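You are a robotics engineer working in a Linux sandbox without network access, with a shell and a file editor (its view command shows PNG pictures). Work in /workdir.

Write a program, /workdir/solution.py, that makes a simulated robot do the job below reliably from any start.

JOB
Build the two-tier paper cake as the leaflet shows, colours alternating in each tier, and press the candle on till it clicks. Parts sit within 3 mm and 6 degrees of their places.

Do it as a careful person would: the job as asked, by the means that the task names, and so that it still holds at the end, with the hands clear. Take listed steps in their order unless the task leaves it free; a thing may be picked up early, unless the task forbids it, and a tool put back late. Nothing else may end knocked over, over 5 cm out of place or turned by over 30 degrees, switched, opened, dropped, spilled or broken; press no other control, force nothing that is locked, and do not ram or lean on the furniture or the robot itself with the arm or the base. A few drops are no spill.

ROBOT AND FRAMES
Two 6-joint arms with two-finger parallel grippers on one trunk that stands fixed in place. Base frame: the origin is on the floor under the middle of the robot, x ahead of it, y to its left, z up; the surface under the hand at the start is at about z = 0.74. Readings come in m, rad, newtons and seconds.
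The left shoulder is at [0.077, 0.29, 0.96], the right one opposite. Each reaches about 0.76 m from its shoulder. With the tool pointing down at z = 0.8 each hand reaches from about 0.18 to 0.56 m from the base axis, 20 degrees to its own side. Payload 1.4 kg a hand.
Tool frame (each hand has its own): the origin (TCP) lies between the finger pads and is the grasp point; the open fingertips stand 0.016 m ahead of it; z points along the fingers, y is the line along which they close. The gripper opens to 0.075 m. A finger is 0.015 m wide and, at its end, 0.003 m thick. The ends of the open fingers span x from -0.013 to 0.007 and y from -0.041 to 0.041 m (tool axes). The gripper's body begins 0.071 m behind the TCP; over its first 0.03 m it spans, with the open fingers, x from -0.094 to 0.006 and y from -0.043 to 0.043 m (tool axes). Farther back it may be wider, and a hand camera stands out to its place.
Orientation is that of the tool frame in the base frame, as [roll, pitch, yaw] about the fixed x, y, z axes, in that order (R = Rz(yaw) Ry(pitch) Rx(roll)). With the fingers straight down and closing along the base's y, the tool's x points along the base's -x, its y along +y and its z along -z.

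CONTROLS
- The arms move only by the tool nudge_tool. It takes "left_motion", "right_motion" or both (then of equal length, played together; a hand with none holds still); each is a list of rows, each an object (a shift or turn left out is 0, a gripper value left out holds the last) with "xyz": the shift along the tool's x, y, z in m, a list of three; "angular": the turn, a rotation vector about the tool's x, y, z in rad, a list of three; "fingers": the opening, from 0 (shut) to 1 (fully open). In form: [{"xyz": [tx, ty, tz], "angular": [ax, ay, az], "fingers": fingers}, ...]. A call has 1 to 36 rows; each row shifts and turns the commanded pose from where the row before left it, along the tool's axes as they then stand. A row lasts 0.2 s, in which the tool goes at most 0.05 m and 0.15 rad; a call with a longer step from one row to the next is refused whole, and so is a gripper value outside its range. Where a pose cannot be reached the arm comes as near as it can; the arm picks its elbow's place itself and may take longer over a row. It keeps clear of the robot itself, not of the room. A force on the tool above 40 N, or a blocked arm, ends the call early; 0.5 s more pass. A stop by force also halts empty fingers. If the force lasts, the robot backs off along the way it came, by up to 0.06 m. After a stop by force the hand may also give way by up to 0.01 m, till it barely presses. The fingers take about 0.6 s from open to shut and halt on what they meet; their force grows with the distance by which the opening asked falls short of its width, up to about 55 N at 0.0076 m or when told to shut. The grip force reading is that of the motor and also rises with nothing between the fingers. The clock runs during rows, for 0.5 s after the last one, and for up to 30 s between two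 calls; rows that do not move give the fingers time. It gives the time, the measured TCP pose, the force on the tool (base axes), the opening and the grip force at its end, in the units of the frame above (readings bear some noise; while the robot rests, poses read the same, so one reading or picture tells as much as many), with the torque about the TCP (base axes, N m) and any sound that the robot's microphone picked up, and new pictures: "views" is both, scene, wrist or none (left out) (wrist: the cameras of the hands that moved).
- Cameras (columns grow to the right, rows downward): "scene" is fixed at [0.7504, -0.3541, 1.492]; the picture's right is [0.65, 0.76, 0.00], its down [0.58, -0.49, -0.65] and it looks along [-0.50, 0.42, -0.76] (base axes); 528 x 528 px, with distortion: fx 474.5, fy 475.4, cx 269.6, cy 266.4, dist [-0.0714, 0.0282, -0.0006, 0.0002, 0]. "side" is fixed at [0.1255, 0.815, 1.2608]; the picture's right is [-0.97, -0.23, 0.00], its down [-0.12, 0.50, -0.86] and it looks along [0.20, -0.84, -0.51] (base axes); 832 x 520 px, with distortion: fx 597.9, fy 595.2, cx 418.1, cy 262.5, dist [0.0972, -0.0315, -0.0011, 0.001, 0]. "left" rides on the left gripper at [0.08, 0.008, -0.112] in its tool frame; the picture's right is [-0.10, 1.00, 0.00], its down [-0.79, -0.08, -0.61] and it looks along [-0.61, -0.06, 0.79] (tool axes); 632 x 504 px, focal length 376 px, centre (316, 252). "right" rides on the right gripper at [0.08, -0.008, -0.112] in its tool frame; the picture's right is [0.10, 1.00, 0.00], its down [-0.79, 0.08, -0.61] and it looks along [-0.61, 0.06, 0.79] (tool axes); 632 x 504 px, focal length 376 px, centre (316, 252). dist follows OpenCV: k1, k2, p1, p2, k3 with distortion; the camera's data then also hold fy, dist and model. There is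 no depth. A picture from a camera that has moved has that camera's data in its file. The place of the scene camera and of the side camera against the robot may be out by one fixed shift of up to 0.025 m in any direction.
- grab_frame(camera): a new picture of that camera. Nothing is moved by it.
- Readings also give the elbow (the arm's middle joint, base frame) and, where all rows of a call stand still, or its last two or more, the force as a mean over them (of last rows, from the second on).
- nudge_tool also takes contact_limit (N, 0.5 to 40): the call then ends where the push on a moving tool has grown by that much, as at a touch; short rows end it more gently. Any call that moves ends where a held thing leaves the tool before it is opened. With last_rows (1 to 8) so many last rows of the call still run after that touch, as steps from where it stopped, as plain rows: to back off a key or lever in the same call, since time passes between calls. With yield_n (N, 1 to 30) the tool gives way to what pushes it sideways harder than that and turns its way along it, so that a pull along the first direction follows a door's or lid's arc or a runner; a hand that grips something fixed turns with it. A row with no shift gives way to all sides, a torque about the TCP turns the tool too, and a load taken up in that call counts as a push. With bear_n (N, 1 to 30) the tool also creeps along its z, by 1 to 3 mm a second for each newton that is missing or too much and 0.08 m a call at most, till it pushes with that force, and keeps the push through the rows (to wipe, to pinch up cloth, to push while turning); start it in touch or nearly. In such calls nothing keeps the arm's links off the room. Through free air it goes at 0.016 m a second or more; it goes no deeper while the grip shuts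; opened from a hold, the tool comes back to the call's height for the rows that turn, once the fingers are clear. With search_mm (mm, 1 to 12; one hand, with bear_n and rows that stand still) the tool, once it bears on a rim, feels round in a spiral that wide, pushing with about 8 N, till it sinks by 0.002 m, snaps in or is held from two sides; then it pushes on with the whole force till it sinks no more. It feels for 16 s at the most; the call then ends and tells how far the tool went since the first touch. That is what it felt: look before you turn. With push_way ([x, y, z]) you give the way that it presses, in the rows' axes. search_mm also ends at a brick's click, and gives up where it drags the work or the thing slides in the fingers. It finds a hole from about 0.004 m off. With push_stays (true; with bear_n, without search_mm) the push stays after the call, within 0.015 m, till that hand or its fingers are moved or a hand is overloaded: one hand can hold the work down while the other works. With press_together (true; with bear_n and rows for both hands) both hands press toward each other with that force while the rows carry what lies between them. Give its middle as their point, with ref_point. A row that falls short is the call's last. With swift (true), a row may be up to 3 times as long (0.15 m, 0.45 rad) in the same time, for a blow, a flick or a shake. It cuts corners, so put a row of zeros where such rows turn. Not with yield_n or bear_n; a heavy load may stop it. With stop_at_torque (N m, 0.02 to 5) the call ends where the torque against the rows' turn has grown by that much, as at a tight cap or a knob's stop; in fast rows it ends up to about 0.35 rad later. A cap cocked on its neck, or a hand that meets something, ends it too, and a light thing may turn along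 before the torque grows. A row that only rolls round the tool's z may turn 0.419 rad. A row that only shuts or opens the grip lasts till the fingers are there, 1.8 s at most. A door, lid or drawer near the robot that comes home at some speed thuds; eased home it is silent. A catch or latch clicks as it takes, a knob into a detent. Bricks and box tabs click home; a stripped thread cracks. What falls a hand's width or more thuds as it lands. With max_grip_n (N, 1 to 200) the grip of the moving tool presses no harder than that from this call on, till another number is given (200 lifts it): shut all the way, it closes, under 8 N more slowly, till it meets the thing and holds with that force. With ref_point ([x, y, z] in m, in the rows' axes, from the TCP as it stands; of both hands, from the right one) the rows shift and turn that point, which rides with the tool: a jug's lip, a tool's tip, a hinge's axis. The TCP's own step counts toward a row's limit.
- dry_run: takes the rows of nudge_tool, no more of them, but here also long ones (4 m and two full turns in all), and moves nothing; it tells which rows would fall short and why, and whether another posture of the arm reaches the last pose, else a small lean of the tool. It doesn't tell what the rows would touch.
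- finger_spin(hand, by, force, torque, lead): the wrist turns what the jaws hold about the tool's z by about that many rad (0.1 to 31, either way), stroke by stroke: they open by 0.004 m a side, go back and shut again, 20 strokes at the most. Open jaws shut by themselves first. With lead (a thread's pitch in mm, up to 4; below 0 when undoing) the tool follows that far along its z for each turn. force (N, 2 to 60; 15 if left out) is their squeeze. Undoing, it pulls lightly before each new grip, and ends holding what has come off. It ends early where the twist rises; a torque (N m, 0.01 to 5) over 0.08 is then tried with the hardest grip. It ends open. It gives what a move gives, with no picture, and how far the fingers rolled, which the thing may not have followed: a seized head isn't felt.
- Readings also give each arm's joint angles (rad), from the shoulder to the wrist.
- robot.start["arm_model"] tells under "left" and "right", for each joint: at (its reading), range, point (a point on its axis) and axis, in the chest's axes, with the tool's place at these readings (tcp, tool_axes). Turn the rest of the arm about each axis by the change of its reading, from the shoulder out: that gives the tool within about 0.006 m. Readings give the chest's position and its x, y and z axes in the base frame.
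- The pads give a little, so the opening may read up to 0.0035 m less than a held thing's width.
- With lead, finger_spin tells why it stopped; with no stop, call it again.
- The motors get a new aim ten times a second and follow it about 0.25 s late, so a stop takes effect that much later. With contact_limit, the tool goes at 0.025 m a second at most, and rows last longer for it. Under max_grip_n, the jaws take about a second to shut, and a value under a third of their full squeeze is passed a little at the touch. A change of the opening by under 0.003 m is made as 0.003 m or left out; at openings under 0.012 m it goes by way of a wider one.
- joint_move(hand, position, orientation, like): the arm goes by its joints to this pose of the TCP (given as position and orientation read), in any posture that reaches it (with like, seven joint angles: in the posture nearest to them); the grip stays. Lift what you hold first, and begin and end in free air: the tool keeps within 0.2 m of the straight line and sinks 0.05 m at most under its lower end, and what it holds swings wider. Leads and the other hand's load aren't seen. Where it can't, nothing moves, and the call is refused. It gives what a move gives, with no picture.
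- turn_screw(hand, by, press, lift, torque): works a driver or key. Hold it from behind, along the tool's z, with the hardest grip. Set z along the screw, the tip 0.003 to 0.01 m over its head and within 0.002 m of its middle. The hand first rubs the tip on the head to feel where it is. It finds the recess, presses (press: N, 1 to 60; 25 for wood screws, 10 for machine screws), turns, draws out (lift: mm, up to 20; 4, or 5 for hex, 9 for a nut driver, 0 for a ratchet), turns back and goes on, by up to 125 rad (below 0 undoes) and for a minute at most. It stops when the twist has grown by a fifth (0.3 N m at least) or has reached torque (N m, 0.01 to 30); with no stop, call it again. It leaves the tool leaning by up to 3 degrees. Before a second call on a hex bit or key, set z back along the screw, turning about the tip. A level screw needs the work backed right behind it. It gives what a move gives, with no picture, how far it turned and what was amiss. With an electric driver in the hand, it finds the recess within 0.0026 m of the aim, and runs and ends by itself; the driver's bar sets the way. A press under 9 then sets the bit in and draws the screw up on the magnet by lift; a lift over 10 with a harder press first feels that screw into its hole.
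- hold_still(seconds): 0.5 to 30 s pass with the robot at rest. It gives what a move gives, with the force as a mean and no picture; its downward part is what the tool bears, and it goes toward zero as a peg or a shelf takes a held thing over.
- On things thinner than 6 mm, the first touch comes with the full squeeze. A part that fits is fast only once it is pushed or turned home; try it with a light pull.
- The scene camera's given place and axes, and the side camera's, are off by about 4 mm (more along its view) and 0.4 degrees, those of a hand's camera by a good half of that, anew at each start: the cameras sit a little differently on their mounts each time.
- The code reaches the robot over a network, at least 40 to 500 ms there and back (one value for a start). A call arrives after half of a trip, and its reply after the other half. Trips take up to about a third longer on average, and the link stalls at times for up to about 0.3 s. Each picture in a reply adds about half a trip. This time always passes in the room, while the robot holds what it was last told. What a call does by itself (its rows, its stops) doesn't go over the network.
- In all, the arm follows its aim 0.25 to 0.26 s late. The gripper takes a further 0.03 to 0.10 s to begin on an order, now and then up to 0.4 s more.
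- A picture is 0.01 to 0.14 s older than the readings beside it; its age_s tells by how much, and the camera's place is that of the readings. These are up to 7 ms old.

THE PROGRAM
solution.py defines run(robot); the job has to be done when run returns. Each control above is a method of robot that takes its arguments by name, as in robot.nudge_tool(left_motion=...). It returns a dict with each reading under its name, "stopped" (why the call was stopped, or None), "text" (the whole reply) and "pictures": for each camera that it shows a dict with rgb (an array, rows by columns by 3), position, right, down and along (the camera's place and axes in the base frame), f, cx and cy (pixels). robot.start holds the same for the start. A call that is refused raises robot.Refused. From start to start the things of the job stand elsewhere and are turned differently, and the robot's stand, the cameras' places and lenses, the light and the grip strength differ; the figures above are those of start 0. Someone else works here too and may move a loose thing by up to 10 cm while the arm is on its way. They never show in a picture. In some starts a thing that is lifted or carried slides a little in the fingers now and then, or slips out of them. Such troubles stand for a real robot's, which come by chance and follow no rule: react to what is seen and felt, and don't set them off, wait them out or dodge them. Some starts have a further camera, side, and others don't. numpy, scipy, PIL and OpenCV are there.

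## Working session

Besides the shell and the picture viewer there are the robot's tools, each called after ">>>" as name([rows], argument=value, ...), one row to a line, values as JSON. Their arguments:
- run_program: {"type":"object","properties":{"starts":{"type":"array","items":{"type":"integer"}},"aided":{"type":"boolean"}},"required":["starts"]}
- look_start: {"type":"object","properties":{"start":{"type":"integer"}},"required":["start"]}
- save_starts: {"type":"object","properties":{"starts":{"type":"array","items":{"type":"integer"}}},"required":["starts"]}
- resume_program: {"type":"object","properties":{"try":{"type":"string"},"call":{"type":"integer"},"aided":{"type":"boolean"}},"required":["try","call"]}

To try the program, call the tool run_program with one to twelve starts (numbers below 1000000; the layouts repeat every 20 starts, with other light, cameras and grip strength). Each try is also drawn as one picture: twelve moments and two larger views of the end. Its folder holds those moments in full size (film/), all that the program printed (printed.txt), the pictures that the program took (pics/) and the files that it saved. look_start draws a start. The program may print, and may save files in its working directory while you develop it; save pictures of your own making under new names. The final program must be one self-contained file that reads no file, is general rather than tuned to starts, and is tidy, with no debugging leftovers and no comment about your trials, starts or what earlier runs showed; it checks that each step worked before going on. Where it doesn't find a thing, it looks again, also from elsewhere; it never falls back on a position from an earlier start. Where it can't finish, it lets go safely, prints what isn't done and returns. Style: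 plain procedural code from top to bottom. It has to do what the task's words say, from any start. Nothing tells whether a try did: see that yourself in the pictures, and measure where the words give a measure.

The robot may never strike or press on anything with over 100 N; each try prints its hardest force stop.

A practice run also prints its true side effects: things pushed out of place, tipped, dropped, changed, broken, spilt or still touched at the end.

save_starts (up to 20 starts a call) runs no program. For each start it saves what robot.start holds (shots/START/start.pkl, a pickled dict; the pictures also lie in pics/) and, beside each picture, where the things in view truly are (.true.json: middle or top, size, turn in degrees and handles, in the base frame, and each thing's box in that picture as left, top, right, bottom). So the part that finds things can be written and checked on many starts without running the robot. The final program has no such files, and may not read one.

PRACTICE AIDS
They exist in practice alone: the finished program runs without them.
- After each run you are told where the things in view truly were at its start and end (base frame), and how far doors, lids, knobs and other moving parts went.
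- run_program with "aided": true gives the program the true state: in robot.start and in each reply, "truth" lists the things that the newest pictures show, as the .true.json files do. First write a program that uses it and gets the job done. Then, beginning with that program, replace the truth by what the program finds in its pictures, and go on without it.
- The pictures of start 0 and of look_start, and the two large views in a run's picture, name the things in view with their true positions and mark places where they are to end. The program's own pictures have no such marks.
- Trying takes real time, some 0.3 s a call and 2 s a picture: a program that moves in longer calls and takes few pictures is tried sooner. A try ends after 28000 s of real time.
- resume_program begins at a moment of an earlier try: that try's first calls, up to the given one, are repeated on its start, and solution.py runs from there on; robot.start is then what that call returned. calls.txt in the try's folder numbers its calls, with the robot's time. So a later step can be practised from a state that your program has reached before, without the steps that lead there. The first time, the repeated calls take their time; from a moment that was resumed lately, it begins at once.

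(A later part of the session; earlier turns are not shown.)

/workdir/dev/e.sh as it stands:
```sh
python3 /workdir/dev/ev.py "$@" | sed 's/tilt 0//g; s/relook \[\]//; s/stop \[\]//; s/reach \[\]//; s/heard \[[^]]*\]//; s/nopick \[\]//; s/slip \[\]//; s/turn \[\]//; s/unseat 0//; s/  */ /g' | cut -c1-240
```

>>> run_program(starts=[463,464,465,466,467,468,469,470], aided=true)

```text
start 463: the program ran to its end; ended at 2220 s after 1143 calls; force stops 0; side effects: none; picture: runs/050_start463/film.png
truly, at the start (base frame, m): gold cake drum middle [0.384, 0.113, 0.804], turned -88.0 degrees; large pink cake wedge middle [0.258, 0.276, 0.772], turned 2.0 degrees; large brown cake wedge middle [0.258, 0.356, 0.772], turned -178.0 degrees; large pink cake wedge middle [0.353, 0.36, 0.772], turned 2.0 degrees; large brown cake wedge middle [0.252, 0.436, 0.772], turned 2.0 degrees; large pink cake wedge middle [0.353, 0.44, 0.772], turned -178.0 degrees; large brown cake wedge middle [0.359, 0.28, 0.772], turned -178.0 degrees; large pink cake wedge middle [0.454, 0.283, 0.772], turned 2.0 degrees; large brown cake wedge middle [0.454, 0.363, 0.772], turned -178.0 degrees; small tier board middle [0.443, -0.185, 0.778], turned -88.0 degrees; small yellow cake wedge middle [0.268, -0.064, 0.768], turned 11.0 degrees; small white cake wedge middle [0.271, -0.144, 0.768], turned -5.0 degrees; small yellow cake wedge middle [0.338, -0.061, 0.768], turned -9.0 degrees; small white cake wedge middle [0.274, -0.224, 0.768], turned 8.0 degrees; small yellow cake wedge middle [0.344, -0.222, 0.768], turned 14.0 degrees; small white cake wedge middle [0.34, -0.141, 0.768], turned -2.0 degrees
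truly, at the end (base frame, m): gold cake drum middle [0.386, 0.111, 0.804], turned -88.0 degrees; large pink cake wedge middle [0.384, 0.161, 0.784], turned 93.0 degrees; large brown cake wedge middle [0.422, 0.078, 0.784], turned -42.0 degrees; large pink cake wedge middle [0.435, 0.114, 0.784], turned 3.0 degrees; large brown cake wedge middle [0.419, 0.148, 0.784], turned 48.0 degrees; large pink cake wedge middle [0.337, 0.109, 0.784], turned -177.0 degrees; large brown cake wedge middle [0.35, 0.146, 0.784], turned 137.0 degrees; large pink cake wedge middle [0.388, 0.062, 0.784], turned -88.0 degrees; large brown cake wedge middle [0.351, 0.075, 0.784], turned -133.0 degrees; small tier board middle [0.386, 0.111, 0.823], turned -62.0 degrees; small yellow cake wedge middle [0.388, 0.08, 0.824], turned -90.0 degrees; small white cake wedge middle [0.385, 0.142, 0.824], turned 90.0 degrees; small yellow cake wedge middle [0.413, 0.127, 0.824], turned 30.0 degrees; small white cake wedge middle [0.361, 0.095, 0.824], turned -149.0 degrees; small yellow cake wedge middle [0.36, 0.126, 0.824], turned 151.0 degrees; small white cake wedge middle [0.415, 0.097, 0.824], turned -30.0 degrees
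The cake is built and the candle is on.
calls 1143 cpu 140 MB 216

start 464: the program ran to its end; ended at 1174 s after 499 calls; force stops 4, the hardest at 43 N; side effects: none; picture: runs/050_start464/film.png
truly, at the start (base frame, m): gold cake drum middle [0.338, 0.089, 0.804], turned -94.0 degrees; large pink cake wedge middle [0.23, 0.264, 0.772], turned -4.0 degrees; large brown cake wedge middle [0.238, 0.344, 0.772], turned 176.0 degrees; large pink cake wedge middle [0.333, 0.338, 0.772], turned -4.0 degrees; large brown cake wedge middle [0.24, 0.424, 0.772], turned -4.0 degrees; large pink cake wedge middle [0.341, 0.417, 0.772], turned 176.0 degrees; large brown cake wedge middle [0.331, 0.258, 0.772], turned 176.0 degrees; large pink cake wedge middle [0.426, 0.252, 0.772], turned -4.0 degrees; large brown cake wedge middle [0.434, 0.331, 0.772], turned 176.0 degrees; small tier board middle [0.387, -0.228, 0.778], turned -74.0 degrees; small yellow cake wedge middle [0.205, -0.075, 0.768], turned 5.0 degrees; small white cake wedge middle [0.199, -0.154, 0.768], turned -11.0 degrees; small yellow cake wedge middle [0.274, -0.079, 0.768], turned -15.0 degrees; small white cake wedge middle [0.194, -0.235, 0.768], turned 2.0 degrees; small yellow cake wedge middle [0.264, -0.24, 0.768], turned 8.0 degrees; small white cake wedge middle [0.269, -0.159, 0.768], turned -8.0 degrees
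truly, at the end (base frame, m): gold cake drum middle [0.338, 0.089, 0.804], turned -94.0 degrees; large pink cake wedge middle [0.278, 0.32, 0.781], turned 121.0 degrees; large brown cake wedge middle [0.23, 0.309, 0.772], turned 137.0 degrees; large pink cake wedge middle [0.335, 0.039, 0.784], turned -94.0 degrees; large brown cake wedge middle [0.24, 0.424, 0.772], turned -4.0 degrees; large pink cake wedge middle [0.341, 0.138, 0.784], turned 86.0 degrees; large brown cake wedge middle [0.333, 0.257, 0.772], turned 176.0 degrees; large pink cake wedge middle [0.289, 0.092, 0.784], turned 177.0 degrees; large brown cake wedge middle [0.434, 0.331, 0.772], turned 176.0 degrees; small tier board middle [0.387, -0.228, 0.778], turned -74.0 degrees; small yellow cake wedge middle [0.204, -0.075, 0.768], turned 5.0 degrees; small white cake wedge middle [0.199, -0.154, 0.768], turned -11.0 degrees; small yellow cake wedge middle [0.274, -0.079, 0.768], turned -15.0 degrees; small white cake wedge middle [0.194, -0.235, 0.768], turned 2.0 degrees; small yellow cake wedge middle [0.264, -0.24, 0.768], turned 8.0 degrees; small white cake wedge middle [0.269, -0.159, 0.768], turned -8.0 degrees
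the pink part slipped out of the fingers
Not done, as the pink part could not be set in its place. Not on the cake: pink, brown, brown, brown, brown, board, yellow, yellow, yellow, white, white, white, candle.
calls 499 cpu 206 MB 298

start 465: the program ran to its end; ended at 978 s after 540 calls; force stops 0; side effects: none; picture: runs/050_start465/film.png
truly, at the start (base frame, m): gold cake drum middle [0.383, 0.175, 0.804], turned -17.0 degrees; large pink cake wedge middle [0.298, 0.342, 0.772], turned 2.0 degrees; large brown cake wedge middle [0.298, 0.422, 0.772], turned -178.0 degrees; large pink cake wedge middle [0.393, 0.426, 0.772], turned 2.0 degrees; large brown cake wedge middle [0.291, 0.502, 0.772], turned 2.0 degrees; large pink cake wedge middle [0.393, 0.506, 0.772], turned -178.0 degrees; large brown cake wedge middle [0.399, 0.346, 0.772], turned -178.0 degrees; large pink cake wedge middle [0.494, 0.35, 0.772], turned 2.0 degrees; large brown cake wedge middle [0.494, 0.43, 0.772], turned -178.0 degrees; small tier board middle [0.5, -0.133, 0.778], turned -11.0 degrees; small yellow cake wedge middle [0.309, 0.002, 0.768], turned 11.0 degrees; small white cake wedge middle [0.312, -0.077, 0.768], turned -5.0 degrees; small yellow cake wedge middle [0.379, 0.006, 0.768], turned -9.0 degrees; small white cake wedge middle [0.315, -0.158, 0.768], turned 8.0 degrees; small yellow cake wedge middle [0.385, -0.155, 0.768], turned 14.0 degrees; small white cake wedge middle [0.382, -0.075, 0.768], turned -2.0 degrees
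truly, at the end (base frame, m): gold cake drum middle [0.383, 0.175, 0.804], turned -17.0 degrees; large pink cake wedge middle [0.432, 0.177, 0.784], turned 3.0 degrees; large brown cake wedge middle [0.419, 0.142, 0.784], turned -42.0 degrees; large pink cake wedge middle [0.385, 0.126, 0.784], turned -87.0 degrees; large brown cake wedge middle [0.416, 0.212, 0.784], turned 49.0 degrees; large pink cake wedge middle [0.334, 0.172, 0.784], turned -177.0 degrees; large brown cake wedge middle [0.349, 0.137, 0.784], turned -133.0 degrees; large pink cake wedge middle [0.38, 0.224, 0.784], turned 94.0 degrees; large brown cake wedge middle [0.345, 0.208, 0.784], turned 139.0 degrees; small tier board middle [0.384, 0.176, 0.823], turned 35.0 degrees; small yellow cake wedge middle [0.385, 0.144, 0.824], turned -87.0 degrees; small white cake wedge middle [0.411, 0.161, 0.824], turned -27.0 degrees; small yellow cake wedge middle [0.41, 0.192, 0.824], turned 32.0 degrees; small white cake wedge middle [0.382, 0.206, 0.824], turned 92.0 degrees; small yellow cake wedge middle [0.355, 0.19, 0.824], turned 153.0 degrees; small white cake wedge middle [0.358, 0.159, 0.824], turned -147.0 degrees
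The cake is built and the candle is on.
calls 540 cpu 82 MB 203

start 466: the program ran to its end; ended at 1094 s after 557 calls; force stops 0; side effects: none; picture: runs/050_start466/film.png
truly, at the start (base frame, m): gold cake drum middle [0.441, 0.109, 0.804], turned -107.0 degrees; large pink cake wedge middle [0.373, 0.281, 0.772], turned -1.0 degrees; large brown cake wedge middle [0.377, 0.361, 0.772], turned 179.0 degrees; large pink cake wedge middle [0.472, 0.361, 0.772], turned -1.0 degrees; large brown cake wedge middle [0.375, 0.441, 0.772], turned -1.0 degrees; large pink cake wedge middle [0.476, 0.441, 0.772], turned 179.0 degrees; large brown cake wedge middle [0.475, 0.281, 0.772], turned 179.0 degrees; large pink cake wedge middle [0.569, 0.28, 0.772], turned -1.0 degrees; large brown cake wedge middle [0.573, 0.36, 0.772], turned 179.0 degrees; small tier board middle [0.537, -0.188, 0.778], turned -91.0 degrees; small yellow cake wedge middle [0.367, -0.059, 0.768], turned 8.0 degrees; small white cake wedge middle [0.366, -0.138, 0.768], turned -8.0 degrees; small yellow cake wedge middle [0.437, -0.059, 0.768], turned -12.0 degrees; small white cake wedge middle [0.365, -0.219, 0.768], turned 5.0 degrees; small yellow cake wedge middle [0.435, -0.254, 0.768], turned -80.0 degrees; small white cake wedge middle [0.436, -0.139, 0.768], turned -5.0 degrees
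truly, at the end (base frame, m): gold cake drum middle [0.441, 0.109, 0.804], turned -107.0 degrees; large pink cake wedge middle [0.441, 0.058, 0.784], turned -90.0 degrees; large brown cake wedge middle [0.477, 0.074, 0.784], turned -45.0 degrees; large pink cake wedge middle [0.491, 0.109, 0.784], turned 0.0 degrees; large brown cake wedge middle [0.406, 0.074, 0.784], turned -135.0 degrees; large pink cake wedge middle [0.441, 0.158, 0.784], turned 89.0 degrees; large brown cake wedge middle [0.406, 0.144, 0.784], turned 135.0 degrees; large pink cake wedge middle [0.392, 0.109, 0.784], turned 180.0 degrees; large brown cake wedge middle [0.476, 0.143, 0.784], turned 44.0 degrees; small tier board middle [0.441, 0.109, 0.823], turned -60.0 degrees; small yellow cake wedge middle [0.469, 0.124, 0.824], turned 29.0 degrees; small white cake wedge middle [0.441, 0.14, 0.824], turned 88.0 degrees; small yellow cake wedge middle [0.414, 0.125, 0.824], turned 148.0 degrees; small white cake wedge middle [0.413, 0.095, 0.824], turned -152.0 degrees; small yellow cake wedge middle [0.439, 0.077, 0.824], turned -91.0 degrees; small white cake wedge middle [0.468, 0.092, 0.824], turned -31.0 degrees
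The cake is built and the candle is on.
calls 557 cpu 85 MB 217

start 467: the program ran to its end; ended at 1374 s after 726 calls; force stops 0; side effects: none; picture: runs/050_start467/film.png
truly, at the start (base frame, m): gold cake drum middle [0.44, 0.098, 0.804], turned 179.0 degrees; large pink cake wedge middle [0.323, 0.292, 0.772], turned 0.0 degrees; large brown cake wedge middle [0.327, 0.372, 0.772], turned 180.0 degrees; large pink cake wedge middle [0.421, 0.371, 0.772], turned 0.0 degrees; large brown cake wedge middle [0.324, 0.452, 0.772], turned 0.0 degrees; large pink cake wedge middle [0.425, 0.451, 0.772], turned 180.0 degrees; large brown cake wedge middle [0.424, 0.291, 0.772], turned 180.0 degrees; large pink cake wedge middle [0.519, 0.291, 0.772], turned 0.0 degrees; large brown cake wedge middle [0.522, 0.371, 0.772], turned 180.0 degrees; small tier board middle [0.487, -0.177, 0.778], turned -90.0 degrees; small yellow cake wedge middle [0.317, -0.048, 0.768], turned 9.0 degrees; small white cake wedge middle [0.317, -0.128, 0.768], turned -7.0 degrees; small yellow cake wedge middle [0.387, -0.048, 0.768], turned -11.0 degrees; small white cake wedge middle [0.316, -0.208, 0.768], turned 6.0 degrees; small yellow cake wedge middle [0.386, -0.209, 0.768], turned 12.0 degrees; small white cake wedge middle [0.387, -0.128, 0.768], turned -4.0 degrees
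truly, at the end (base frame, m): gold cake drum middle [0.44, 0.098, 0.804], turned 179.0 degrees; large pink cake wedge middle [0.439, 0.049, 0.784], turned -89.0 degrees; large brown cake wedge middle [0.474, 0.064, 0.784], turned -45.0 degrees; large pink cake wedge middle [0.49, 0.1, 0.784], turned 0.0 degrees; large brown cake wedge middle [0.405, 0.063, 0.784], turned -134.0 degrees; large pink cake wedge middle [0.39, 0.099, 0.784], turned 180.0 degrees; large brown cake wedge middle [0.405, 0.134, 0.784], turned 135.0 degrees; large pink cake wedge middle [0.44, 0.147, 0.784], turned 90.0 degrees; large brown cake wedge middle [0.474, 0.133, 0.784], turned 45.0 degrees; small tier board middle [0.439, 0.098, 0.823], turned -64.0 degrees; small yellow cake wedge middle [0.412, 0.114, 0.824], turned 149.0 degrees; small white cake wedge middle [0.439, 0.13, 0.824], turned 89.0 degrees; small yellow cake wedge middle [0.466, 0.115, 0.824], turned 30.0 degrees; small white cake wedge middle [0.412, 0.082, 0.824], turned -152.0 degrees; small yellow cake wedge middle [0.438, 0.066, 0.824], turned -93.0 degrees; small white cake wedge middle [0.466, 0.083, 0.824], turned -29.0 degrees
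The cake is built and the candle is on.
calls 726 cpu 92 MB 215

start 468: the program ran to its end; ended at 1265 s after 635 calls; force stops 0; side effects: none; picture: runs/050_start468/film.png
truly, at the start (base frame, m): gold cake drum middle [0.31, 0.137, 0.804], turned -173.0 degrees; large pink cake wedge middle [0.226, 0.301, 0.772], turned -1.0 degrees; large brown cake wedge middle [0.231, 0.381, 0.772], turned 179.0 degrees; large pink cake wedge middle [0.326, 0.379, 0.772], turned -1.0 degrees; large brown cake wedge middle [0.23, 0.461, 0.772], turned -1.0 degrees; large pink cake wedge middle [0.331, 0.459, 0.772], turned 179.0 degrees; large brown cake wedge middle [0.327, 0.299, 0.772], turned 179.0 degrees; large pink cake wedge middle [0.422, 0.297, 0.772], turned -1.0 degrees; large brown cake wedge middle [0.427, 0.377, 0.772], turned 179.0 degrees; small tier board middle [0.409, -0.174, 0.778], turned -85.0 degrees; small yellow cake wedge middle [0.216, -0.039, 0.768], turned 8.0 degrees; small white cake wedge middle [0.214, -0.118, 0.768], turned -8.0 degrees; small yellow cake wedge middle [0.286, -0.039, 0.768], turned -12.0 degrees; small white cake wedge middle [0.212, -0.199, 0.768], turned 5.0 degrees; small yellow cake wedge middle [0.296, -0.221, 0.768], turned 47.0 degrees; small white cake wedge middle [0.284, -0.12, 0.768], turned -5.0 degrees
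truly, at the end (base frame, m): gold cake drum middle [0.31, 0.137, 0.804], turned -173.0 degrees; large pink cake wedge middle [0.312, 0.186, 0.784], turned 88.0 degrees; large brown cake wedge middle [0.277, 0.172, 0.784], turned 133.0 degrees; large pink cake wedge middle [0.309, 0.087, 0.784], turned -91.0 degrees; large brown cake wedge middle [0.346, 0.17, 0.784], turned 44.0 degrees; large pink cake wedge middle [0.26, 0.138, 0.784], turned 178.0 degrees; large brown cake wedge middle [0.274, 0.102, 0.784], turned -136.0 degrees; large pink cake wedge middle [0.36, 0.135, 0.784], turned -1.0 degrees; large brown cake wedge middle [0.345, 0.101, 0.784], turned -46.0 degrees; small tier board middle [0.31, 0.137, 0.823], turned -41.0 degrees; small yellow cake wedge middle [0.283, 0.153, 0.824], turned 148.0 degrees; small white cake wedge middle [0.311, 0.168, 0.824], turned 88.0 degrees; small yellow cake wedge middle [0.338, 0.153, 0.824], turned 29.0 degrees; small white cake wedge middle [0.337, 0.122, 0.824], turned -30.0 degrees; small yellow cake wedge middle [0.309, 0.105, 0.824], turned -91.0 degrees; small white cake wedge middle [0.283, 0.122, 0.824], turned -151.0 degrees
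The cake is built and the candle is on.
calls 635 cpu 95 MB 217

start 469: the program ran to its end; ended at 1556 s after 756 calls; force stops 0; side effects: none; picture: runs/050_start469/film.png
truly, at the start (base frame, m): gold cake drum middle [0.438, -0.029, 0.804], turned -88.0 degrees; large pink cake wedge middle [0.313, 0.135, 0.772], turned 2.0 degrees; large brown cake wedge middle [0.314, 0.215, 0.772], turned -178.0 degrees; large pink cake wedge middle [0.408, 0.218, 0.772], turned 2.0 degrees; large brown cake wedge middle [0.308, 0.295, 0.772], turned 2.0 degrees; large pink cake wedge middle [0.409, 0.298, 0.772], turned -178.0 degrees; large brown cake wedge middle [0.414, 0.138, 0.772], turned -178.0 degrees; large pink cake wedge middle [0.509, 0.142, 0.772], turned 2.0 degrees; large brown cake wedge middle [0.51, 0.222, 0.772], turned -178.0 degrees; small tier board middle [0.496, -0.327, 0.778], turned -88.0 degrees; small yellow cake wedge middle [0.321, -0.205, 0.768], turned 11.0 degrees; small white cake wedge middle [0.324, -0.285, 0.768], turned -5.0 degrees; small yellow cake wedge middle [0.391, -0.202, 0.768], turned -9.0 degrees; small white cake wedge middle [0.327, -0.365, 0.768], turned 8.0 degrees; small yellow cake wedge middle [0.397, -0.363, 0.768], turned 14.0 degrees; small white cake wedge middle [0.394, -0.282, 0.768], turned -2.0 degrees
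truly, at the end (base frame, m): gold cake drum middle [0.438, -0.029, 0.804], turned -88.0 degrees; large pink cake wedge middle [0.438, -0.079, 0.784], turned -89.0 degrees; large brown cake wedge middle [0.402, 0.007, 0.784], turned 136.0 degrees; large pink cake wedge middle [0.389, -0.029, 0.784], turned -178.0 degrees; large brown cake wedge middle [0.472, 0.007, 0.784], turned 46.0 degrees; large pink cake wedge middle [0.437, 0.021, 0.784], turned 91.0 degrees; large brown cake wedge middle [0.473, -0.063, 0.784], turned -44.0 degrees; large pink cake wedge middle [0.487, -0.028, 0.784], turned 1.0 degrees; large brown cake wedge middle [0.404, -0.064, 0.784], turned -133.0 degrees; small tier board middle [0.438, -0.028, 0.823], turned 125.0 degrees; small yellow cake wedge middle [0.409, -0.014, 0.824], turned 152.0 degrees; small white cake wedge middle [0.437, 0.004, 0.824], turned 93.0 degrees; small yellow cake wedge middle [0.439, -0.059, 0.824], turned -89.0 degrees; small white cake wedge middle [0.412, -0.045, 0.824], turned -149.0 degrees; small yellow cake wedge middle [0.464, -0.011, 0.824], turned 32.0 degrees; small white cake wedge middle [0.466, -0.043, 0.824], turned -28.0 degrees
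the pink part slipped out of the fingers
the pink part slipped out of the fingers
the pink part slipped out of the fingers
the brown part slipped out of the fingers
The cake is built and the candle is on.
calls 756 cpu 147 MB 218

start 470: the program ran to its end; ended at 1071 s after 597 calls; force stops 0; side effects: none; picture: runs/050_start470/film.png
truly, at the start (base frame, m): gold cake drum middle [0.385, 0.097, 0.804], turned -90.0 degrees; large pink cake wedge middle [0.266, 0.265, 0.772], turned 0.0 degrees; large brown cake wedge middle [0.269, 0.345, 0.772], turned 180.0 degrees; large pink cake wedge middle [0.364, 0.345, 0.772], turned 0.0 degrees; large brown cake wedge middle [0.266, 0.425, 0.772], turned 0.0 degrees; large pink cake wedge middle [0.367, 0.425, 0.772], turned 180.0 degrees; large brown cake wedge middle [0.367, 0.265, 0.772], turned 180.0 degrees; large pink cake wedge middle [0.462, 0.264, 0.772], turned 0.0 degrees; large brown cake wedge middle [0.465, 0.344, 0.772], turned 180.0 degrees; small tier board middle [0.431, -0.204, 0.778], turned -90.0 degrees; small yellow cake wedge middle [0.261, -0.075, 0.768], turned 9.0 degrees; small white cake wedge middle [0.261, -0.155, 0.768], turned -7.0 degrees; small yellow cake wedge middle [0.331, -0.075, 0.768], turned -11.0 degrees; small white cake wedge middle [0.26, -0.235, 0.768], turned 6.0 degrees; small yellow cake wedge middle [0.331, -0.236, 0.768], turned 12.0 degrees; small white cake wedge middle [0.331, -0.155, 0.768], turned -4.0 degrees
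truly, at the end (base frame, m): gold cake drum middle [0.385, 0.097, 0.804], turned -90.0 degrees; large pink cake wedge middle [0.385, 0.146, 0.784], turned 91.0 degrees; large brown cake wedge middle [0.349, 0.062, 0.784], turned -135.0 degrees; large pink cake wedge middle [0.384, 0.048, 0.784], turned -90.0 degrees; large brown cake wedge middle [0.419, 0.132, 0.784], turned 45.0 degrees; large pink cake wedge middle [0.334, 0.096, 0.784], turned -180.0 degrees; large brown cake wedge middle [0.42, 0.061, 0.784], turned -45.0 degrees; large pink cake wedge middle [0.434, 0.096, 0.784], turned 0.0 degrees; large brown cake wedge middle [0.349, 0.132, 0.784], turned 135.0 degrees; small tier board middle [0.385, 0.096, 0.823], turned -1.0 degrees; small yellow cake wedge middle [0.412, 0.111, 0.824], turned 28.0 degrees; small white cake wedge middle [0.411, 0.079, 0.824], turned -31.0 degrees; small yellow cake wedge middle [0.356, 0.111, 0.824], turned 150.0 degrees; small white cake wedge middle [0.358, 0.08, 0.824], turned -151.0 degrees; small yellow cake wedge middle [0.384, 0.065, 0.824], turned -90.0 degrees; small white cake wedge middle [0.383, 0.128, 0.824], turned 90.0 degrees
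The cake is built and the candle is on.
calls 597 cpu 88 MB 214
```

```bash
cd /workdir && bash dev/e.sh 050 | cut -c1-200; for d in runs/050_*; do echo $d $(grep -E "SHIFT|SIGHT right 1" $d/trace.txt | awk '{printf "%s:%s %s %s %s; ",$1,$3,$4,$5,$7}'); done; echo; grep -E "SHIFT|PLAN|PICK|ROUND|FOUND|!!|UPRIGHT|ASIDE" runs/050_start464/trace.txt | cut -c1-210 | tail -50
```

```text
050_start463 large 8/8 max 1.4mm 0.8deg small 6/6 max 2.0mm 2.2deg phase -0.1 | plans 24 relay 0 insp 7 trim 0 turn ['31.1', '0.3'] est 1.2/2.3 [] OK
050_start464 large 3/8 max 0.6mm 0.5deg small none | plans 7 relay 1 insp 0 trim 0 relook ['36', '73', '101', '267'] nopick ['80', '86'] slip ['194'] stop ['304', '409', '462', '489'] est 1.2/0.3 [] N
050_start465 large 8/8 max 1.5mm 1.1deg small 6/6 max 2.0mm 0.6deg phase -0.5 | plans 16 relay 0 insp 5 trim 1 relook ['305'] est 1.3/1.1 [] OK
050_start466 large 8/8 max 1.5mm 1.0deg small 6/6 max 1.3mm 0.9deg phase -1.9 | plans 17 relay 0 insp 5 trim 0 relook ['296'] est 1.0/1.3 [] OK
050_start467 large 8/8 max 2.1mm 1.0deg small 6/6 max 2.2mm 3.2deg phase 0.2 | plans 17 relay 0 insp 6 trim 2 turn ['-19.7', '-0.4'] est 1.7/3.0 [] OK
050_start468 large 8/8 max 1.4mm 0.6deg small 6/6 max 1.2mm 1.2deg phase 0.8 | plans 18 relay 0 insp 5 trim 0 nopick ['465'] est 1.6/2.1 [] OK
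050_start469 large 8/8 max 1.5mm 1.3deg small 6/6 max 1.7mm 1.7deg phase 2.0 | plans 24 relay 4 insp 5 trim 0 relook ['476'] nopick ['105'] slip ['118', '232', '251', '390'] est 1.4/1.7 [] OK
050_start470 large 8/8 max 1.9mm 1.1deg small 6/6 max 2.7mm 2.2deg phase 0.3 | plans 16 relay 0 insp 6 trim 0 turn ['-3.1', '-0.2'] est 1.6/2.4 [] OK
runs/050_start463 22:SHIFT 29 0 ; 25:SIGHT right 1 0.9; 348:SHIFT 36 10 ;
runs/050_start464 8:SHIFT 28 0 ; 26:SIGHT right 1 0.0;
runs/050_start465 22:SHIFT 64 0 ; 25:SIGHT right 1 0.9; 495:SHIFT 87 15 ;
runs/050_start466 15:SHIFT 19 0 ; 23:SIGHT right 1 13.1; 40:SIGHT right 1 0.0; 350:SHIFT 50 10 ;
runs/050_start467 14:SHIFT 64 0 ; 24:SIGHT right 1 1.5; 488:SHIFT 33 12 ;
runs/050_start468 11:SHIFT 61 0 ; 26:SIGHT right 1 0.2; 138:SHIFT 38 2 ;
runs/050_start469 8:SHIFT 38 0 ; 26:SIGHT right 1 23.2; 57:SIGHT right 1 0.0; 351:SHIFT 69 4 ;
runs/050_start470 11:SHIFT 41 0 ; 25:SIGHT right 1 0.4; 287:SHIFT 77 8 ;

 413  941.0 !! nudge_tool None ['stops so far: 2, the hardest at 43 N']
 414  943.6 UPRIGHTED False gap 69.1
 416  943.6 !! nudge_tool None ['stops so far: 2, the hardest at 43 N']
 417  952.5 ROUND 3 [285. 330. 745.]
 419  952.5 !! nudge_tool None ['stops so far: 2, the hardest at 43 N']
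 422  960.3 !! nudge_tool None ['stops so far: 2, the hardest at 43 N']
 425  966.9 !! nudge_tool None ['stops so far: 2, the hardest at 43 N']
 428  975.3 !! nudge_tool None ['stops so far: 2, the hardest at 43 N']
 429  982.3 FOUND None [264. 315. 782.] tilt 91 down [ 1.   -0.06  0.01] cpu 8.6
 430  982.3 UPRIGHT 3 left cost 13.2 tool 4 at [324. 465. 787.]
 432  982.3 !! nudge_tool None ['stops so far: 2, the hardest at 43 N']
 434 1002.8 !! nudge_tool None ['stops so far: 2, the hardest at 43 N']
 436 1005.6 !! nudge_tool None ['stops so far: 2, the hardest at 43 N']
 438 1009.2 !! nudge_tool None ['stops so far: 2, the hardest at 43 N']
 439 1011.8 !! nudge_tool None ['stops so far: 2, the hardest at 43 N']
 440 1014.5 UPRIGHTED False gap 69.1
 442 1014.5 !! nudge_tool None ['stops so far: 2, the hardest at 43 N']
 443 1023.6 ROUND 3 [285. 330. 745.]
 445 1023.6 !! nudge_tool None ['stops so far: 2, the hardest at 43 N']
 448 1031.4 !! nudge_tool None ['stops so far: 2, the hardest at 43 N']
 451 1038.1 !! nudge_tool None ['stops so far: 2, the hardest at 43 N']
 454 1046.2 !! nudge_tool None ['stops so far: 2, the hardest at 43 N']
 455 1053.0 FOUND None [264. 316. 782.] tilt 90 down [ 1.   -0.08  0.  ] cpu 8.9
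 456 1053.0 UPRIGHT 3 left cost 13.3 tool 5 at [324. 465. 787.]
 458 1053.0 !! nudge_tool None ['stops so far: 2, the hardest at 43 N']
 460 1074.1 !! nudge_tool None ['stops so far: 2, the hardest at 43 N']
 462 1076.7 !! nudge_tool stopped in row 10 (left hand): the force on the tool passed its limit at 40 N (the readings are from after the stop); the commanded pose is now the measured one ['stops so far: 3, the 
 463 1080.8 !! joint_move None ['stops so far: 3, the hardest at 43 N']
 465 1081.8 !! nudge_tool None ['stops so far: 3, the hardest at 43 N']
 466 1084.4 !! nudge_tool None ['stops so far: 3, the hardest at 43 N']
 467 1087.1 UPRIGHTED False gap 69.1
 469 1087.1 !! nudge_tool None ['stops so far: 3, the hardest at 43 N']
 470 1095.9 ROUND 3 [285. 330. 745.]
 472 1095.9 !! nudge_tool None ['stops so far: 3, the hardest at 43 N']
 475 1103.7 !! nudge_tool None ['stops so far: 3, the hardest at 43 N']
 478 1110.1 !! nudge_tool None ['stops so far: 3, the hardest at 43 N']
 481 1118.5 !! nudge_tool None ['stops so far: 3, the hardest at 43 N']
 482 1125.4 FOUND None [264. 316. 781.] tilt 90 down [ 1.   -0.07  0.  ] cpu 8.8
 483 1125.4 UPRIGHT 3 left cost 13.3 tool 4 at [324. 465. 787.]
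 485 1125.4 !! nudge_tool None ['stops so far: 3, the hardest at 43 N']
 487 1146.5 !! nudge_tool None ['stops so far: 3, the hardest at 43 N']
 489 1149.1 !! nudge_tool stopped in row 10 (left hand): the force on the tool passed its limit at 42 N (the readings are from after the stop); the commanded pose is now the measured one ['stops so far: 4, the 
 490 1153.0 !! joint_move None ['stops so far: 4, the hardest at 43 N']
 492 1154.1 !! nudge_tool None ['stops so far: 4, the hardest at 43 N']
 493 1156.7 !! nudge_tool None ['stops so far: 4, the hardest at 43 N']
 494 1159.3 UPRIGHTED False gap 69.1
 495 1159.3 !! joint_move None ['stops so far: 4, the hardest at 43 N']
 496 1161.1 !! nudge_tool None ['stops so far: 4, the hardest at 43 N']
 498 1163.3 !! nudge_tool None ['stops so far: 4, the hardest at 43 N']
 499 1171.7 !! nudge_tool None ['stops so far: 4, the hardest at 43 N']
```

```bash
cd /workdir && grep -v "None \['stops so far" runs/050_start464/trace.txt | awk '$1>=178 && $1<=335' | cut -c1-200 | grep -v settle | head -120
```

```text
 178  381.7 look left 0:0.82 2:0.76 4:0.77 held [-17.5  67.3  58.6] [ 142.6 -109.4   -0. ]
 178  381.7 RISE pink -0.1 [-0.1 -0.3 -0.1]
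 180  386.9 glide z861 [ 0.4 -0.2  0.3 -0.1 -0.1  0.1] F [-0.5, 0.8, -0.1] gap 32.5
 181  386.9 look left 0:0.83 1:0.80 2:0.75 4:0.81 10:0.73 
 181  386.9 SEATED 1:0.5/0.3 2:0.6/0.2 4:0.6/0.1 misfits []
 182  386.9 PLAN left pink#3 seat 0 lean 9 spin 45 cost 1.03  cpu 0.6
 184  395.2 travel left [252. 269. 854.] [-1.6 -0.2  0.3 -0.2 -0.1 -0.5] q [-0.08  0.09  2.31  0.86  1.45  0.65]
 185  395.2 look left 0:0.82 3:0.82 4:0.81 7:0.82 8:0.77 
 186  398.7 glide z821 [ 0.2  0.4 -0.2  0.1 -0.1  0.1] F [0.2, -1.2, -0.1] gap 32.5
 187  398.7 look left 0:0.80 3:0.75 4:0.78 7:0.78 8:0.80 
 188  401.4 glide z804 [-0.8  0.1 -1.  -0.   0.1  0. ] F [-0.9, 0.6, 0.4] gap 32.5
 189  401.4 look left 0:0.79 3:0.76 4:0.84 7:0.80 8:0.82 
 191  405.0 look left 0:0.79 4:0.85 7:0.84 8:0.81 held [40.6 48.9 64.8] [-65.8 158.4  -5.3]
 192  407.9 glide z823 [ 1.8  0.1  0.7  0.1 -0.4 -0. ] F [-0.2, 0.8, 0.3] gap 18.9
 192  407.9 PICK True gap 18.9 7.9
 194  407.9 !! nudge_tool stopped in row 7 (left hand): the held thing left the tool; the commanded pose is now the measured one ['stopped in row 7 (left hand): the held thing left the tool; the comma
 197  416.3 glide z931 [ 0.1  0.7  0.4 -0.  -0.   0.1] F [-0.8, -0.8, -1.0] gap 34.1
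 198  416.3 look left 0:0.83 1:0.84 3:0.81 4:0.81 5:0.53 6:0.53 7:0.81 8:0.75 
 198  416.3 SEATED 1:0.5/0.4 2:0.5/0.2 4:0.6/0.1 misfits []
 200  416.3 PLAN left pink#3 seat None lean 0 spin 330 cost 4.13  cpu 8.3
 202  432.1 travel left [271. 275. 853.] [-0.7  0.   0.6 -0.   0.2  0.5] q [ 0.17  0.07  2.28  0.79  1.55 -0.29]
 203  432.1 look left 0:0.82 1:0.79 2:0.83 3:0.79 5:0.83 6:0.83 7:0.82 9:0.73 16:0.72 
 204  435.6 glide z820 [-1.9  0.3 -1.3  0.   0.4  0.1] F [0.1, -0.8, -1.0] gap 34.1
 205  435.6 look left 0:0.84 1:0.79 2:0.84 3:0.79 5:0.81 6:0.81 7:0.71 9:0.60 16:0.76 
 206  438.3 glide z803 [ 1.8  0.1  0.9  0.1 -0.1 -0. ] F [0.4, 0.1, 0.6] gap 34.1
 207  438.3 look left 0:0.83 1:0.79 2:0.83 3:0.75 5:0.81 6:0.81 7:0.67 16:0.75 
 211  445.2 look left 0:0.83 1:0.78 2:0.84 5:0.81 6:0.80 7:0.62 held [ 59.6 -34.7  58.6] [ 46.9 173.7   0. ]
 212  448.1 glide z824 [ 0.2  0.4  0.6 -0.1 -0.1  0.1] F [0.9, 0.2, -0.1] gap 19.2
 212  448.1 PICK True gap 19.2 7.6
 214  452.6 travel left [273. 345. 864.] [-0.5  0.4 -0.3 -0.1  0.1 -0.8] q [-0.25  0.09  2.21  0.84  1.55  0.06]
 215  452.6 look left 0:0.81 7:0.71 8:0.72 held [ 59.2 -34.5  59.3] [ 46.7 173.4  -0.4]
 216  456.5 glide z814 [ 5.9  3.5 22.1  0.8 -1.  -0.5] F [1.4, 0.8, 22.2] gap 19.5
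 217  456.5 look left 7:0.72 8:0.72 held [ 59.2 -34.5  59.3] [ 46.7 173.4  -0.4]
 218  460.9 glide z803 [21.5  4.2  0.3  1.  -4.6 -0.1] F [2.4, 0.4, 1.5] gap 19.2
 220  465.6 glide z849 [ 0.4 -0.5 -0.3 -0.1  0.2 -0.1] F [2.3, 0.4, -0.2] gap 33.2
 221  465.6 look left 0:0.80 3:0.03? 7:0.68 8:0.73 
 221  465.6 SEATED 1:0.5/0.3 2:0.5/0.1 4:0.7/0.1 misfits []
 223  470.6 travel left [268. 325. 965.] [-0.6 -0.1 -1.5 -0.2  0.5  0.1] q [-0.13  0.03  1.88  1.32  1.55 -0.03]
 224  470.6 look left 0:0.83 1:0.83 2:0.82 4:0.85 5:0.83 6:0.83 7:0.72 8:0.75 
 226  476.3 travel left [369.  86. 962.] [ 0.4 -0.1 -1.5 -0.3 -0.1 -0.3] q [0.57 0.58 1.15 1.39 1.54 0.24]
 227  476.3 look left 0:0.85 1:0.82 2:0.79 4:0.84 9:0.84 10:0.77 16:0.73 
 228  482.0 travel left [311. 263. 965.] [ 0.2  0.6 -1.5  0.1 -0.1  0.1] q [0.12 0.19 1.71 1.33 1.54 0.06]
 229  482.0 look left 0:0.84 1:0.81 2:0.83 4:0.85 5:0.82 6:0.82 7:0.74 8:0.72 
 230  486.7 travel left [429. 264. 962.] [ 0.2  0.   1.  -0.  -0.3 -0.3] q [0.09 0.57 1.16 1.4  1.55 0.05]
 231  486.7 look left 0:0.83 4:0.79 5:0.77 6:0.78 
 233  493.4 travel left [250. 440. 960.] [ 0.4  0.2 -0.6  0.2  0.3  0.1] q [-0.55  0.02  1.88  1.23  1.56 -0.53]
 235  497.6 travel right [ 309. -148.  964.] [-0.7 -0.1 -0.5 -0.2  0.1 -0. ] q [0.53 0.27 1.58 1.32 1.56 0.23]
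 236  497.6 look right 0:0.75 1:0.78 2:0.81 4:0.73 9:0.81 10:0.70 11:0.71 12:0.80 13:0.85 16:0.66 
 237  502.1 travel right [ 429. -150.  961.] [-1.2  0.4  3.2  0.2 -0.4  0. ] q [0.38 0.6  1.08 1.39 1.58 0.17]
 238  502.1 look right 0:0.77 2:0.81 9:0.76 16:0.53 
 240  508.1 travel right [ 250. -111.  965.] [ 1.7  0.3 -3.1 -0.4  0.2 -0.2] q [0.75 0.29 1.61 1.38 1.52 0.24]
 241  508.1 look right 0:0.69 1:0.72 2:0.82 9:0.80 10:0.75 11:0.76 12:0.70 13:0.84 14:0.85 16:0.63 
 243  514.0 travel right [ 250. -360.  960.] [-0.3  0.3  1.   0.   0.1  0.1] q [-0.23 -0.23  2.11  1.2   1.58 -0.24]
 245  517.5 travel left [250. 292. 964.] [ 0.9  0.   1.3 -0.2 -0.4  0.1] q [0.01 0.13 1.84 1.45 1.54 0.03]
 246  517.5 look left 0:0.82 1:0.81 2:0.84 4:0.83 5:0.83 6:0.85 7:0.73 8:0.74 
 248  522.3 travel left [250. 440. 960.] [ 1.4 -0.7  0.8  0.1 -0.   0.2] q [-0.55  0.02  1.88  1.24  1.57 -0.53]
 250  528.7 travel right [ 517. -128.  949.] [-1.5  0.3 -6.  -0.3  0.6  0.2] q [0.37 0.88 0.67 1.34 1.62 0.17]
 251  528.7 look right  
 254  540.3 travel right [ 250. -360.  960.] [-0.1 -1.   1.3 -0.1 -0.2 -0. ] q [-0.24 -0.23  2.11  1.2   1.58 -0.25]
 256  545.5 travel left [517. 265. 950.] [ 0.4 -0.8 -1.7 -0.1  0.3 -0.4] q [0.07 0.78 0.85 1.31 1.55 0.04]
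 257  545.5 look left  
 259  553.0 travel left [265. 436. 965.] [-0.7 -0.7  0.1  0.3  0.  -0.2] q [-0.55  0.16  1.73  1.33  1.58 -0.18]
 260  553.0 look left 5:0.80 6:0.80 7:0.75 8:0.80 
 261  557.7 travel left [412. 434. 962.] [ 0.5  0.7  1.8  0.2 -0.4 -0.1] q [-0.36  0.61  1.1   1.42  1.55 -0.13]
 262  557.7 look left 5:0.77 6:0.78 
 264  564.4 travel left [250. 440. 960.] [-0.2 -0.3 -1.5  0.2  0.2  0.3] q [-0.55  0.02  1.88  1.22  1.55 -0.53]
 266  567.5 travel right [ 261. -301.  964.] [ 0.3 -0.3 -0.9  0.1 -0.   0.1] q [ 0.02 -0.11  2.02  1.27  1.57  0.04]
 267  567.5 RELOOK
 269  570.6 look right 0:0.73 9:0.78 10:0.70 11:0.68 12:0.76 13:0.81 14:0.81 15:0.82 16:0.69 
 271  576.9 travel right [ 431. -301.  964.] [-1.3  0.9 -0.   0.1 -0.1  0.2] q [-0.    0.57  1.16  1.45  1.58  0.  ]
 272  576.9 look right 9:0.73 16:0.67 
 274  583.9 travel right [ 250. -360.  960.] [-0.9  1.2 -1.4  0.2  0.7  0.1] q [-0.23 -0.22  2.11  1.2   1.59 -0.24]
 276  589.3 travel left [369.  86. 962.] [-1.9  0.4  1.  -0.1  0.1  0. ] q [0.57 0.56 1.16 1.39 1.53 0.25]
 277  589.3 look left 0:0.85 1:0.75 2:0.78 4:0.83 9:0.84 10:0.77 13:0.79 16:0.74 
 278  593.3 travel left [458.  94. 950.] [ 0.3  0.   1.8 -0.2 -0.1  0.1] q [0.47 0.69 0.99 1.25 1.58 0.22]
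 279  593.3 look left 16:0.77 
 281  599.5 travel left [250.  82. 965.] [-0.3 -0.2 -0.6  0.2  0.5  0.1] q [0.79 0.3  1.56 1.37 1.51 0.3 ]
 282  599.5 look left 0:0.82 1:0.82 2:0.80 4:0.79 7:0.80 11:0.77 12:0.72 13:0.79 14:0.80 15:0.80 16:0.76 
 284  606.0 travel left [287. 326. 907.] [-0.2  0.2 -0.8  0.2  0.3 -0.2] q [-0.23  0.13  2.01  1.1   1.52  0.37]
 285  606.0 look left 0:0.82 4:0.82 5:0.82 6:0.82 7:0.71 8:0.74 
 285  606.0 ROUND 3 [280. 320. 745.]
 287  612.0 travel left [250. 250. 863.] [-1.6 -0.1 -1.1 -0.1  0.6  0. ] q [ 0.44 -0.26  2.53  0.78  2.03  1.38]
 288  612.0 look left 0:0.82 3:0.08? 4:0.73 5:0.75 6:0.75 7:0.66 8:0.83 
 290  618.7 travel left [323. 315. 881.] [ 1.7  1.2  1.2  0.2 -0.6  0. ] q [-0.06  0.58  1.62  1.32  1.56  0.01]
 291  618.7 look left 0:0.83 4:0.84 5:0.80 6:0.81 7:0.64 8:0.68 
 293  626.8 travel left [250. 374. 863.] [-1.5  0.2 -0.1  0.1  0.3  0.3] q [-0.6  -0.21  2.48  0.79  1.07 -1.41]
 294  626.8 look left 0:0.79 4:0.81 5:0.80 6:0.80 7:0.57 8:0.70 11:0.73 14:0.70 15:0.66 
 296  634.8 travel left [253. 311. 885.] [ 0.7  0.2 -0.1 -0.1  0.  -0.4] q [-0.08 -0.14  2.34  0.84  1.55 -0.02]
 297  634.8 look left 0:0.82 4:0.84 5:0.78 6:0.78 7:0.77 8:0.77 
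 297  634.8 ATTITUDE score 0.66
 297  634.8 FOUND None [266. 315. 782.] tilt 90 down [ 1.   -0.07  0.  ] cpu 8.8
 298  634.8 UPRIGHT 3 left cost 13.4 tool 4 at [324. 465. 787.]
 300  654.9 travel left [274. 317. 831.] [-1.5 -0.2  1.5  0.1  0.1 -0.5] q [-0.25 -0.08  2.51  0.72  1.63  1.89]
 301  654.9 look left 3:0.86 5:0.43 6:0.44 7:0.38 8:0.75 
 302  657.6 glide z817 [ 0.2 -0.3 -0.5 -0.1 -0.1 -0.2] F [-0.9, 0.6, 1.0] gap 69.1
 303  657.6 look left 3:0.85 7:0.38 8:0.71 
 304  657.6 !! nudge_tool stopped in row 11 (left hand): the force on the tool passed its limit at 42 N (the readings are from after the stop); the commanded pose is now the measured one ['stops so fa
 305  662.8 glide z772 [-1.8 -6.9 28.  -3.5  1.  -1.6] F [0.0, 1.5, 3.5] gap 69.1
 306  662.8 look left 3:0.86 7:0.76 
 308  668.1 glide z850 [ 1.2  0.5  1.7  0.1 -0.4  0.1] F [0.0, 0.3, 0.1] gap 69.1
 309  668.1 look left 5:0.73 6:0.73 7:0.76 8:0.74 
 309  668.1 UPRIGHTED False gap 69.1
 309  668.1 SEATED 1:0.3/0.2 2:1.3/0.2 4:0.4/0.2 misfits []
 311  677.0 travel left [250. 306. 965.] [ 1.9  0.8 -1.3  0.3 -0.2 -0.3] q [-0.05 -0.03  1.94  1.32  1.56  0.  ]
 312  677.0 look left 0:0.83 1:0.81 2:0.83 4:0.83 5:0.83 6:0.83 7:0.82 8:0.75 
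 312  677.0 ROUND 3 [285. 330. 745.]
 314  684.8 travel left [250. 259. 863.] [-1.5 -1.3 -2.1 -0.3  0.4  0.2] q [ 0.39 -0.26  2.54  0.75  2.03  1.36]
 315  684.8 look left 0:0.82 4:0.78 5:0.74 6:0.74 7:0.75 8:0.82 
 317  691.5 travel left [328. 326. 881.] [ 1.  -0.2  0.9  0.  -0.5  0.1] q [-0.1   0.61  1.57  1.35  1.56 -0.  ]
 318  691.5 look left 0:0.84 4:0.84 5:0.83 6:0.83 7:0.77 8:0.71 
 320  699.5 travel left [250. 383. 863.] [-0.9  0.3 -1.   0.3  0.3  0.2] q [-0.62 -0.17  2.46  0.77  1.07 -1.41]
 321  699.5 look left 0:0.78 4:0.80 5:0.79 6:0.79 7:0.55 8:0.68 11:0.73 14:0.70 15:0.65 
 323  706.4 travel left [258. 320. 885.] [-0.  -0.3 -0.3  0.  -0.1  0. ] q [-0.12 -0.11  2.31  0.83  1.55 -0.03]
 324  706.4 look left 0:0.82 4:0.84 5:0.81 6:0.81 7:0.83 8:0.76 
 324  706.4 ATTITUDE score 0.66
 324  706.4 FOUND None [264. 315. 782.] tilt 90 down [ 1.   -0.07  0.  ] cpu 9.1
 325  706.4 UPRIGHT 3 left cost 13.4 tool 4 at [417. 201. 797.]
 327  725.1 travel left [271. 317. 831.] [ 0.4  0.  -0.3  0.1  0.2  0.5] q [ 0.1   0.13  2.35  0.7   1.6  -0.87]
 328  725.1 look left 3:0.82 5:0.80 6:0.80 7:0.67 
 329  727.8 glide z817 [-0.4  0.3 -0.5  0.   0.2 -0. ] F [1.1, -0.7, -0.8] gap 69.4
```

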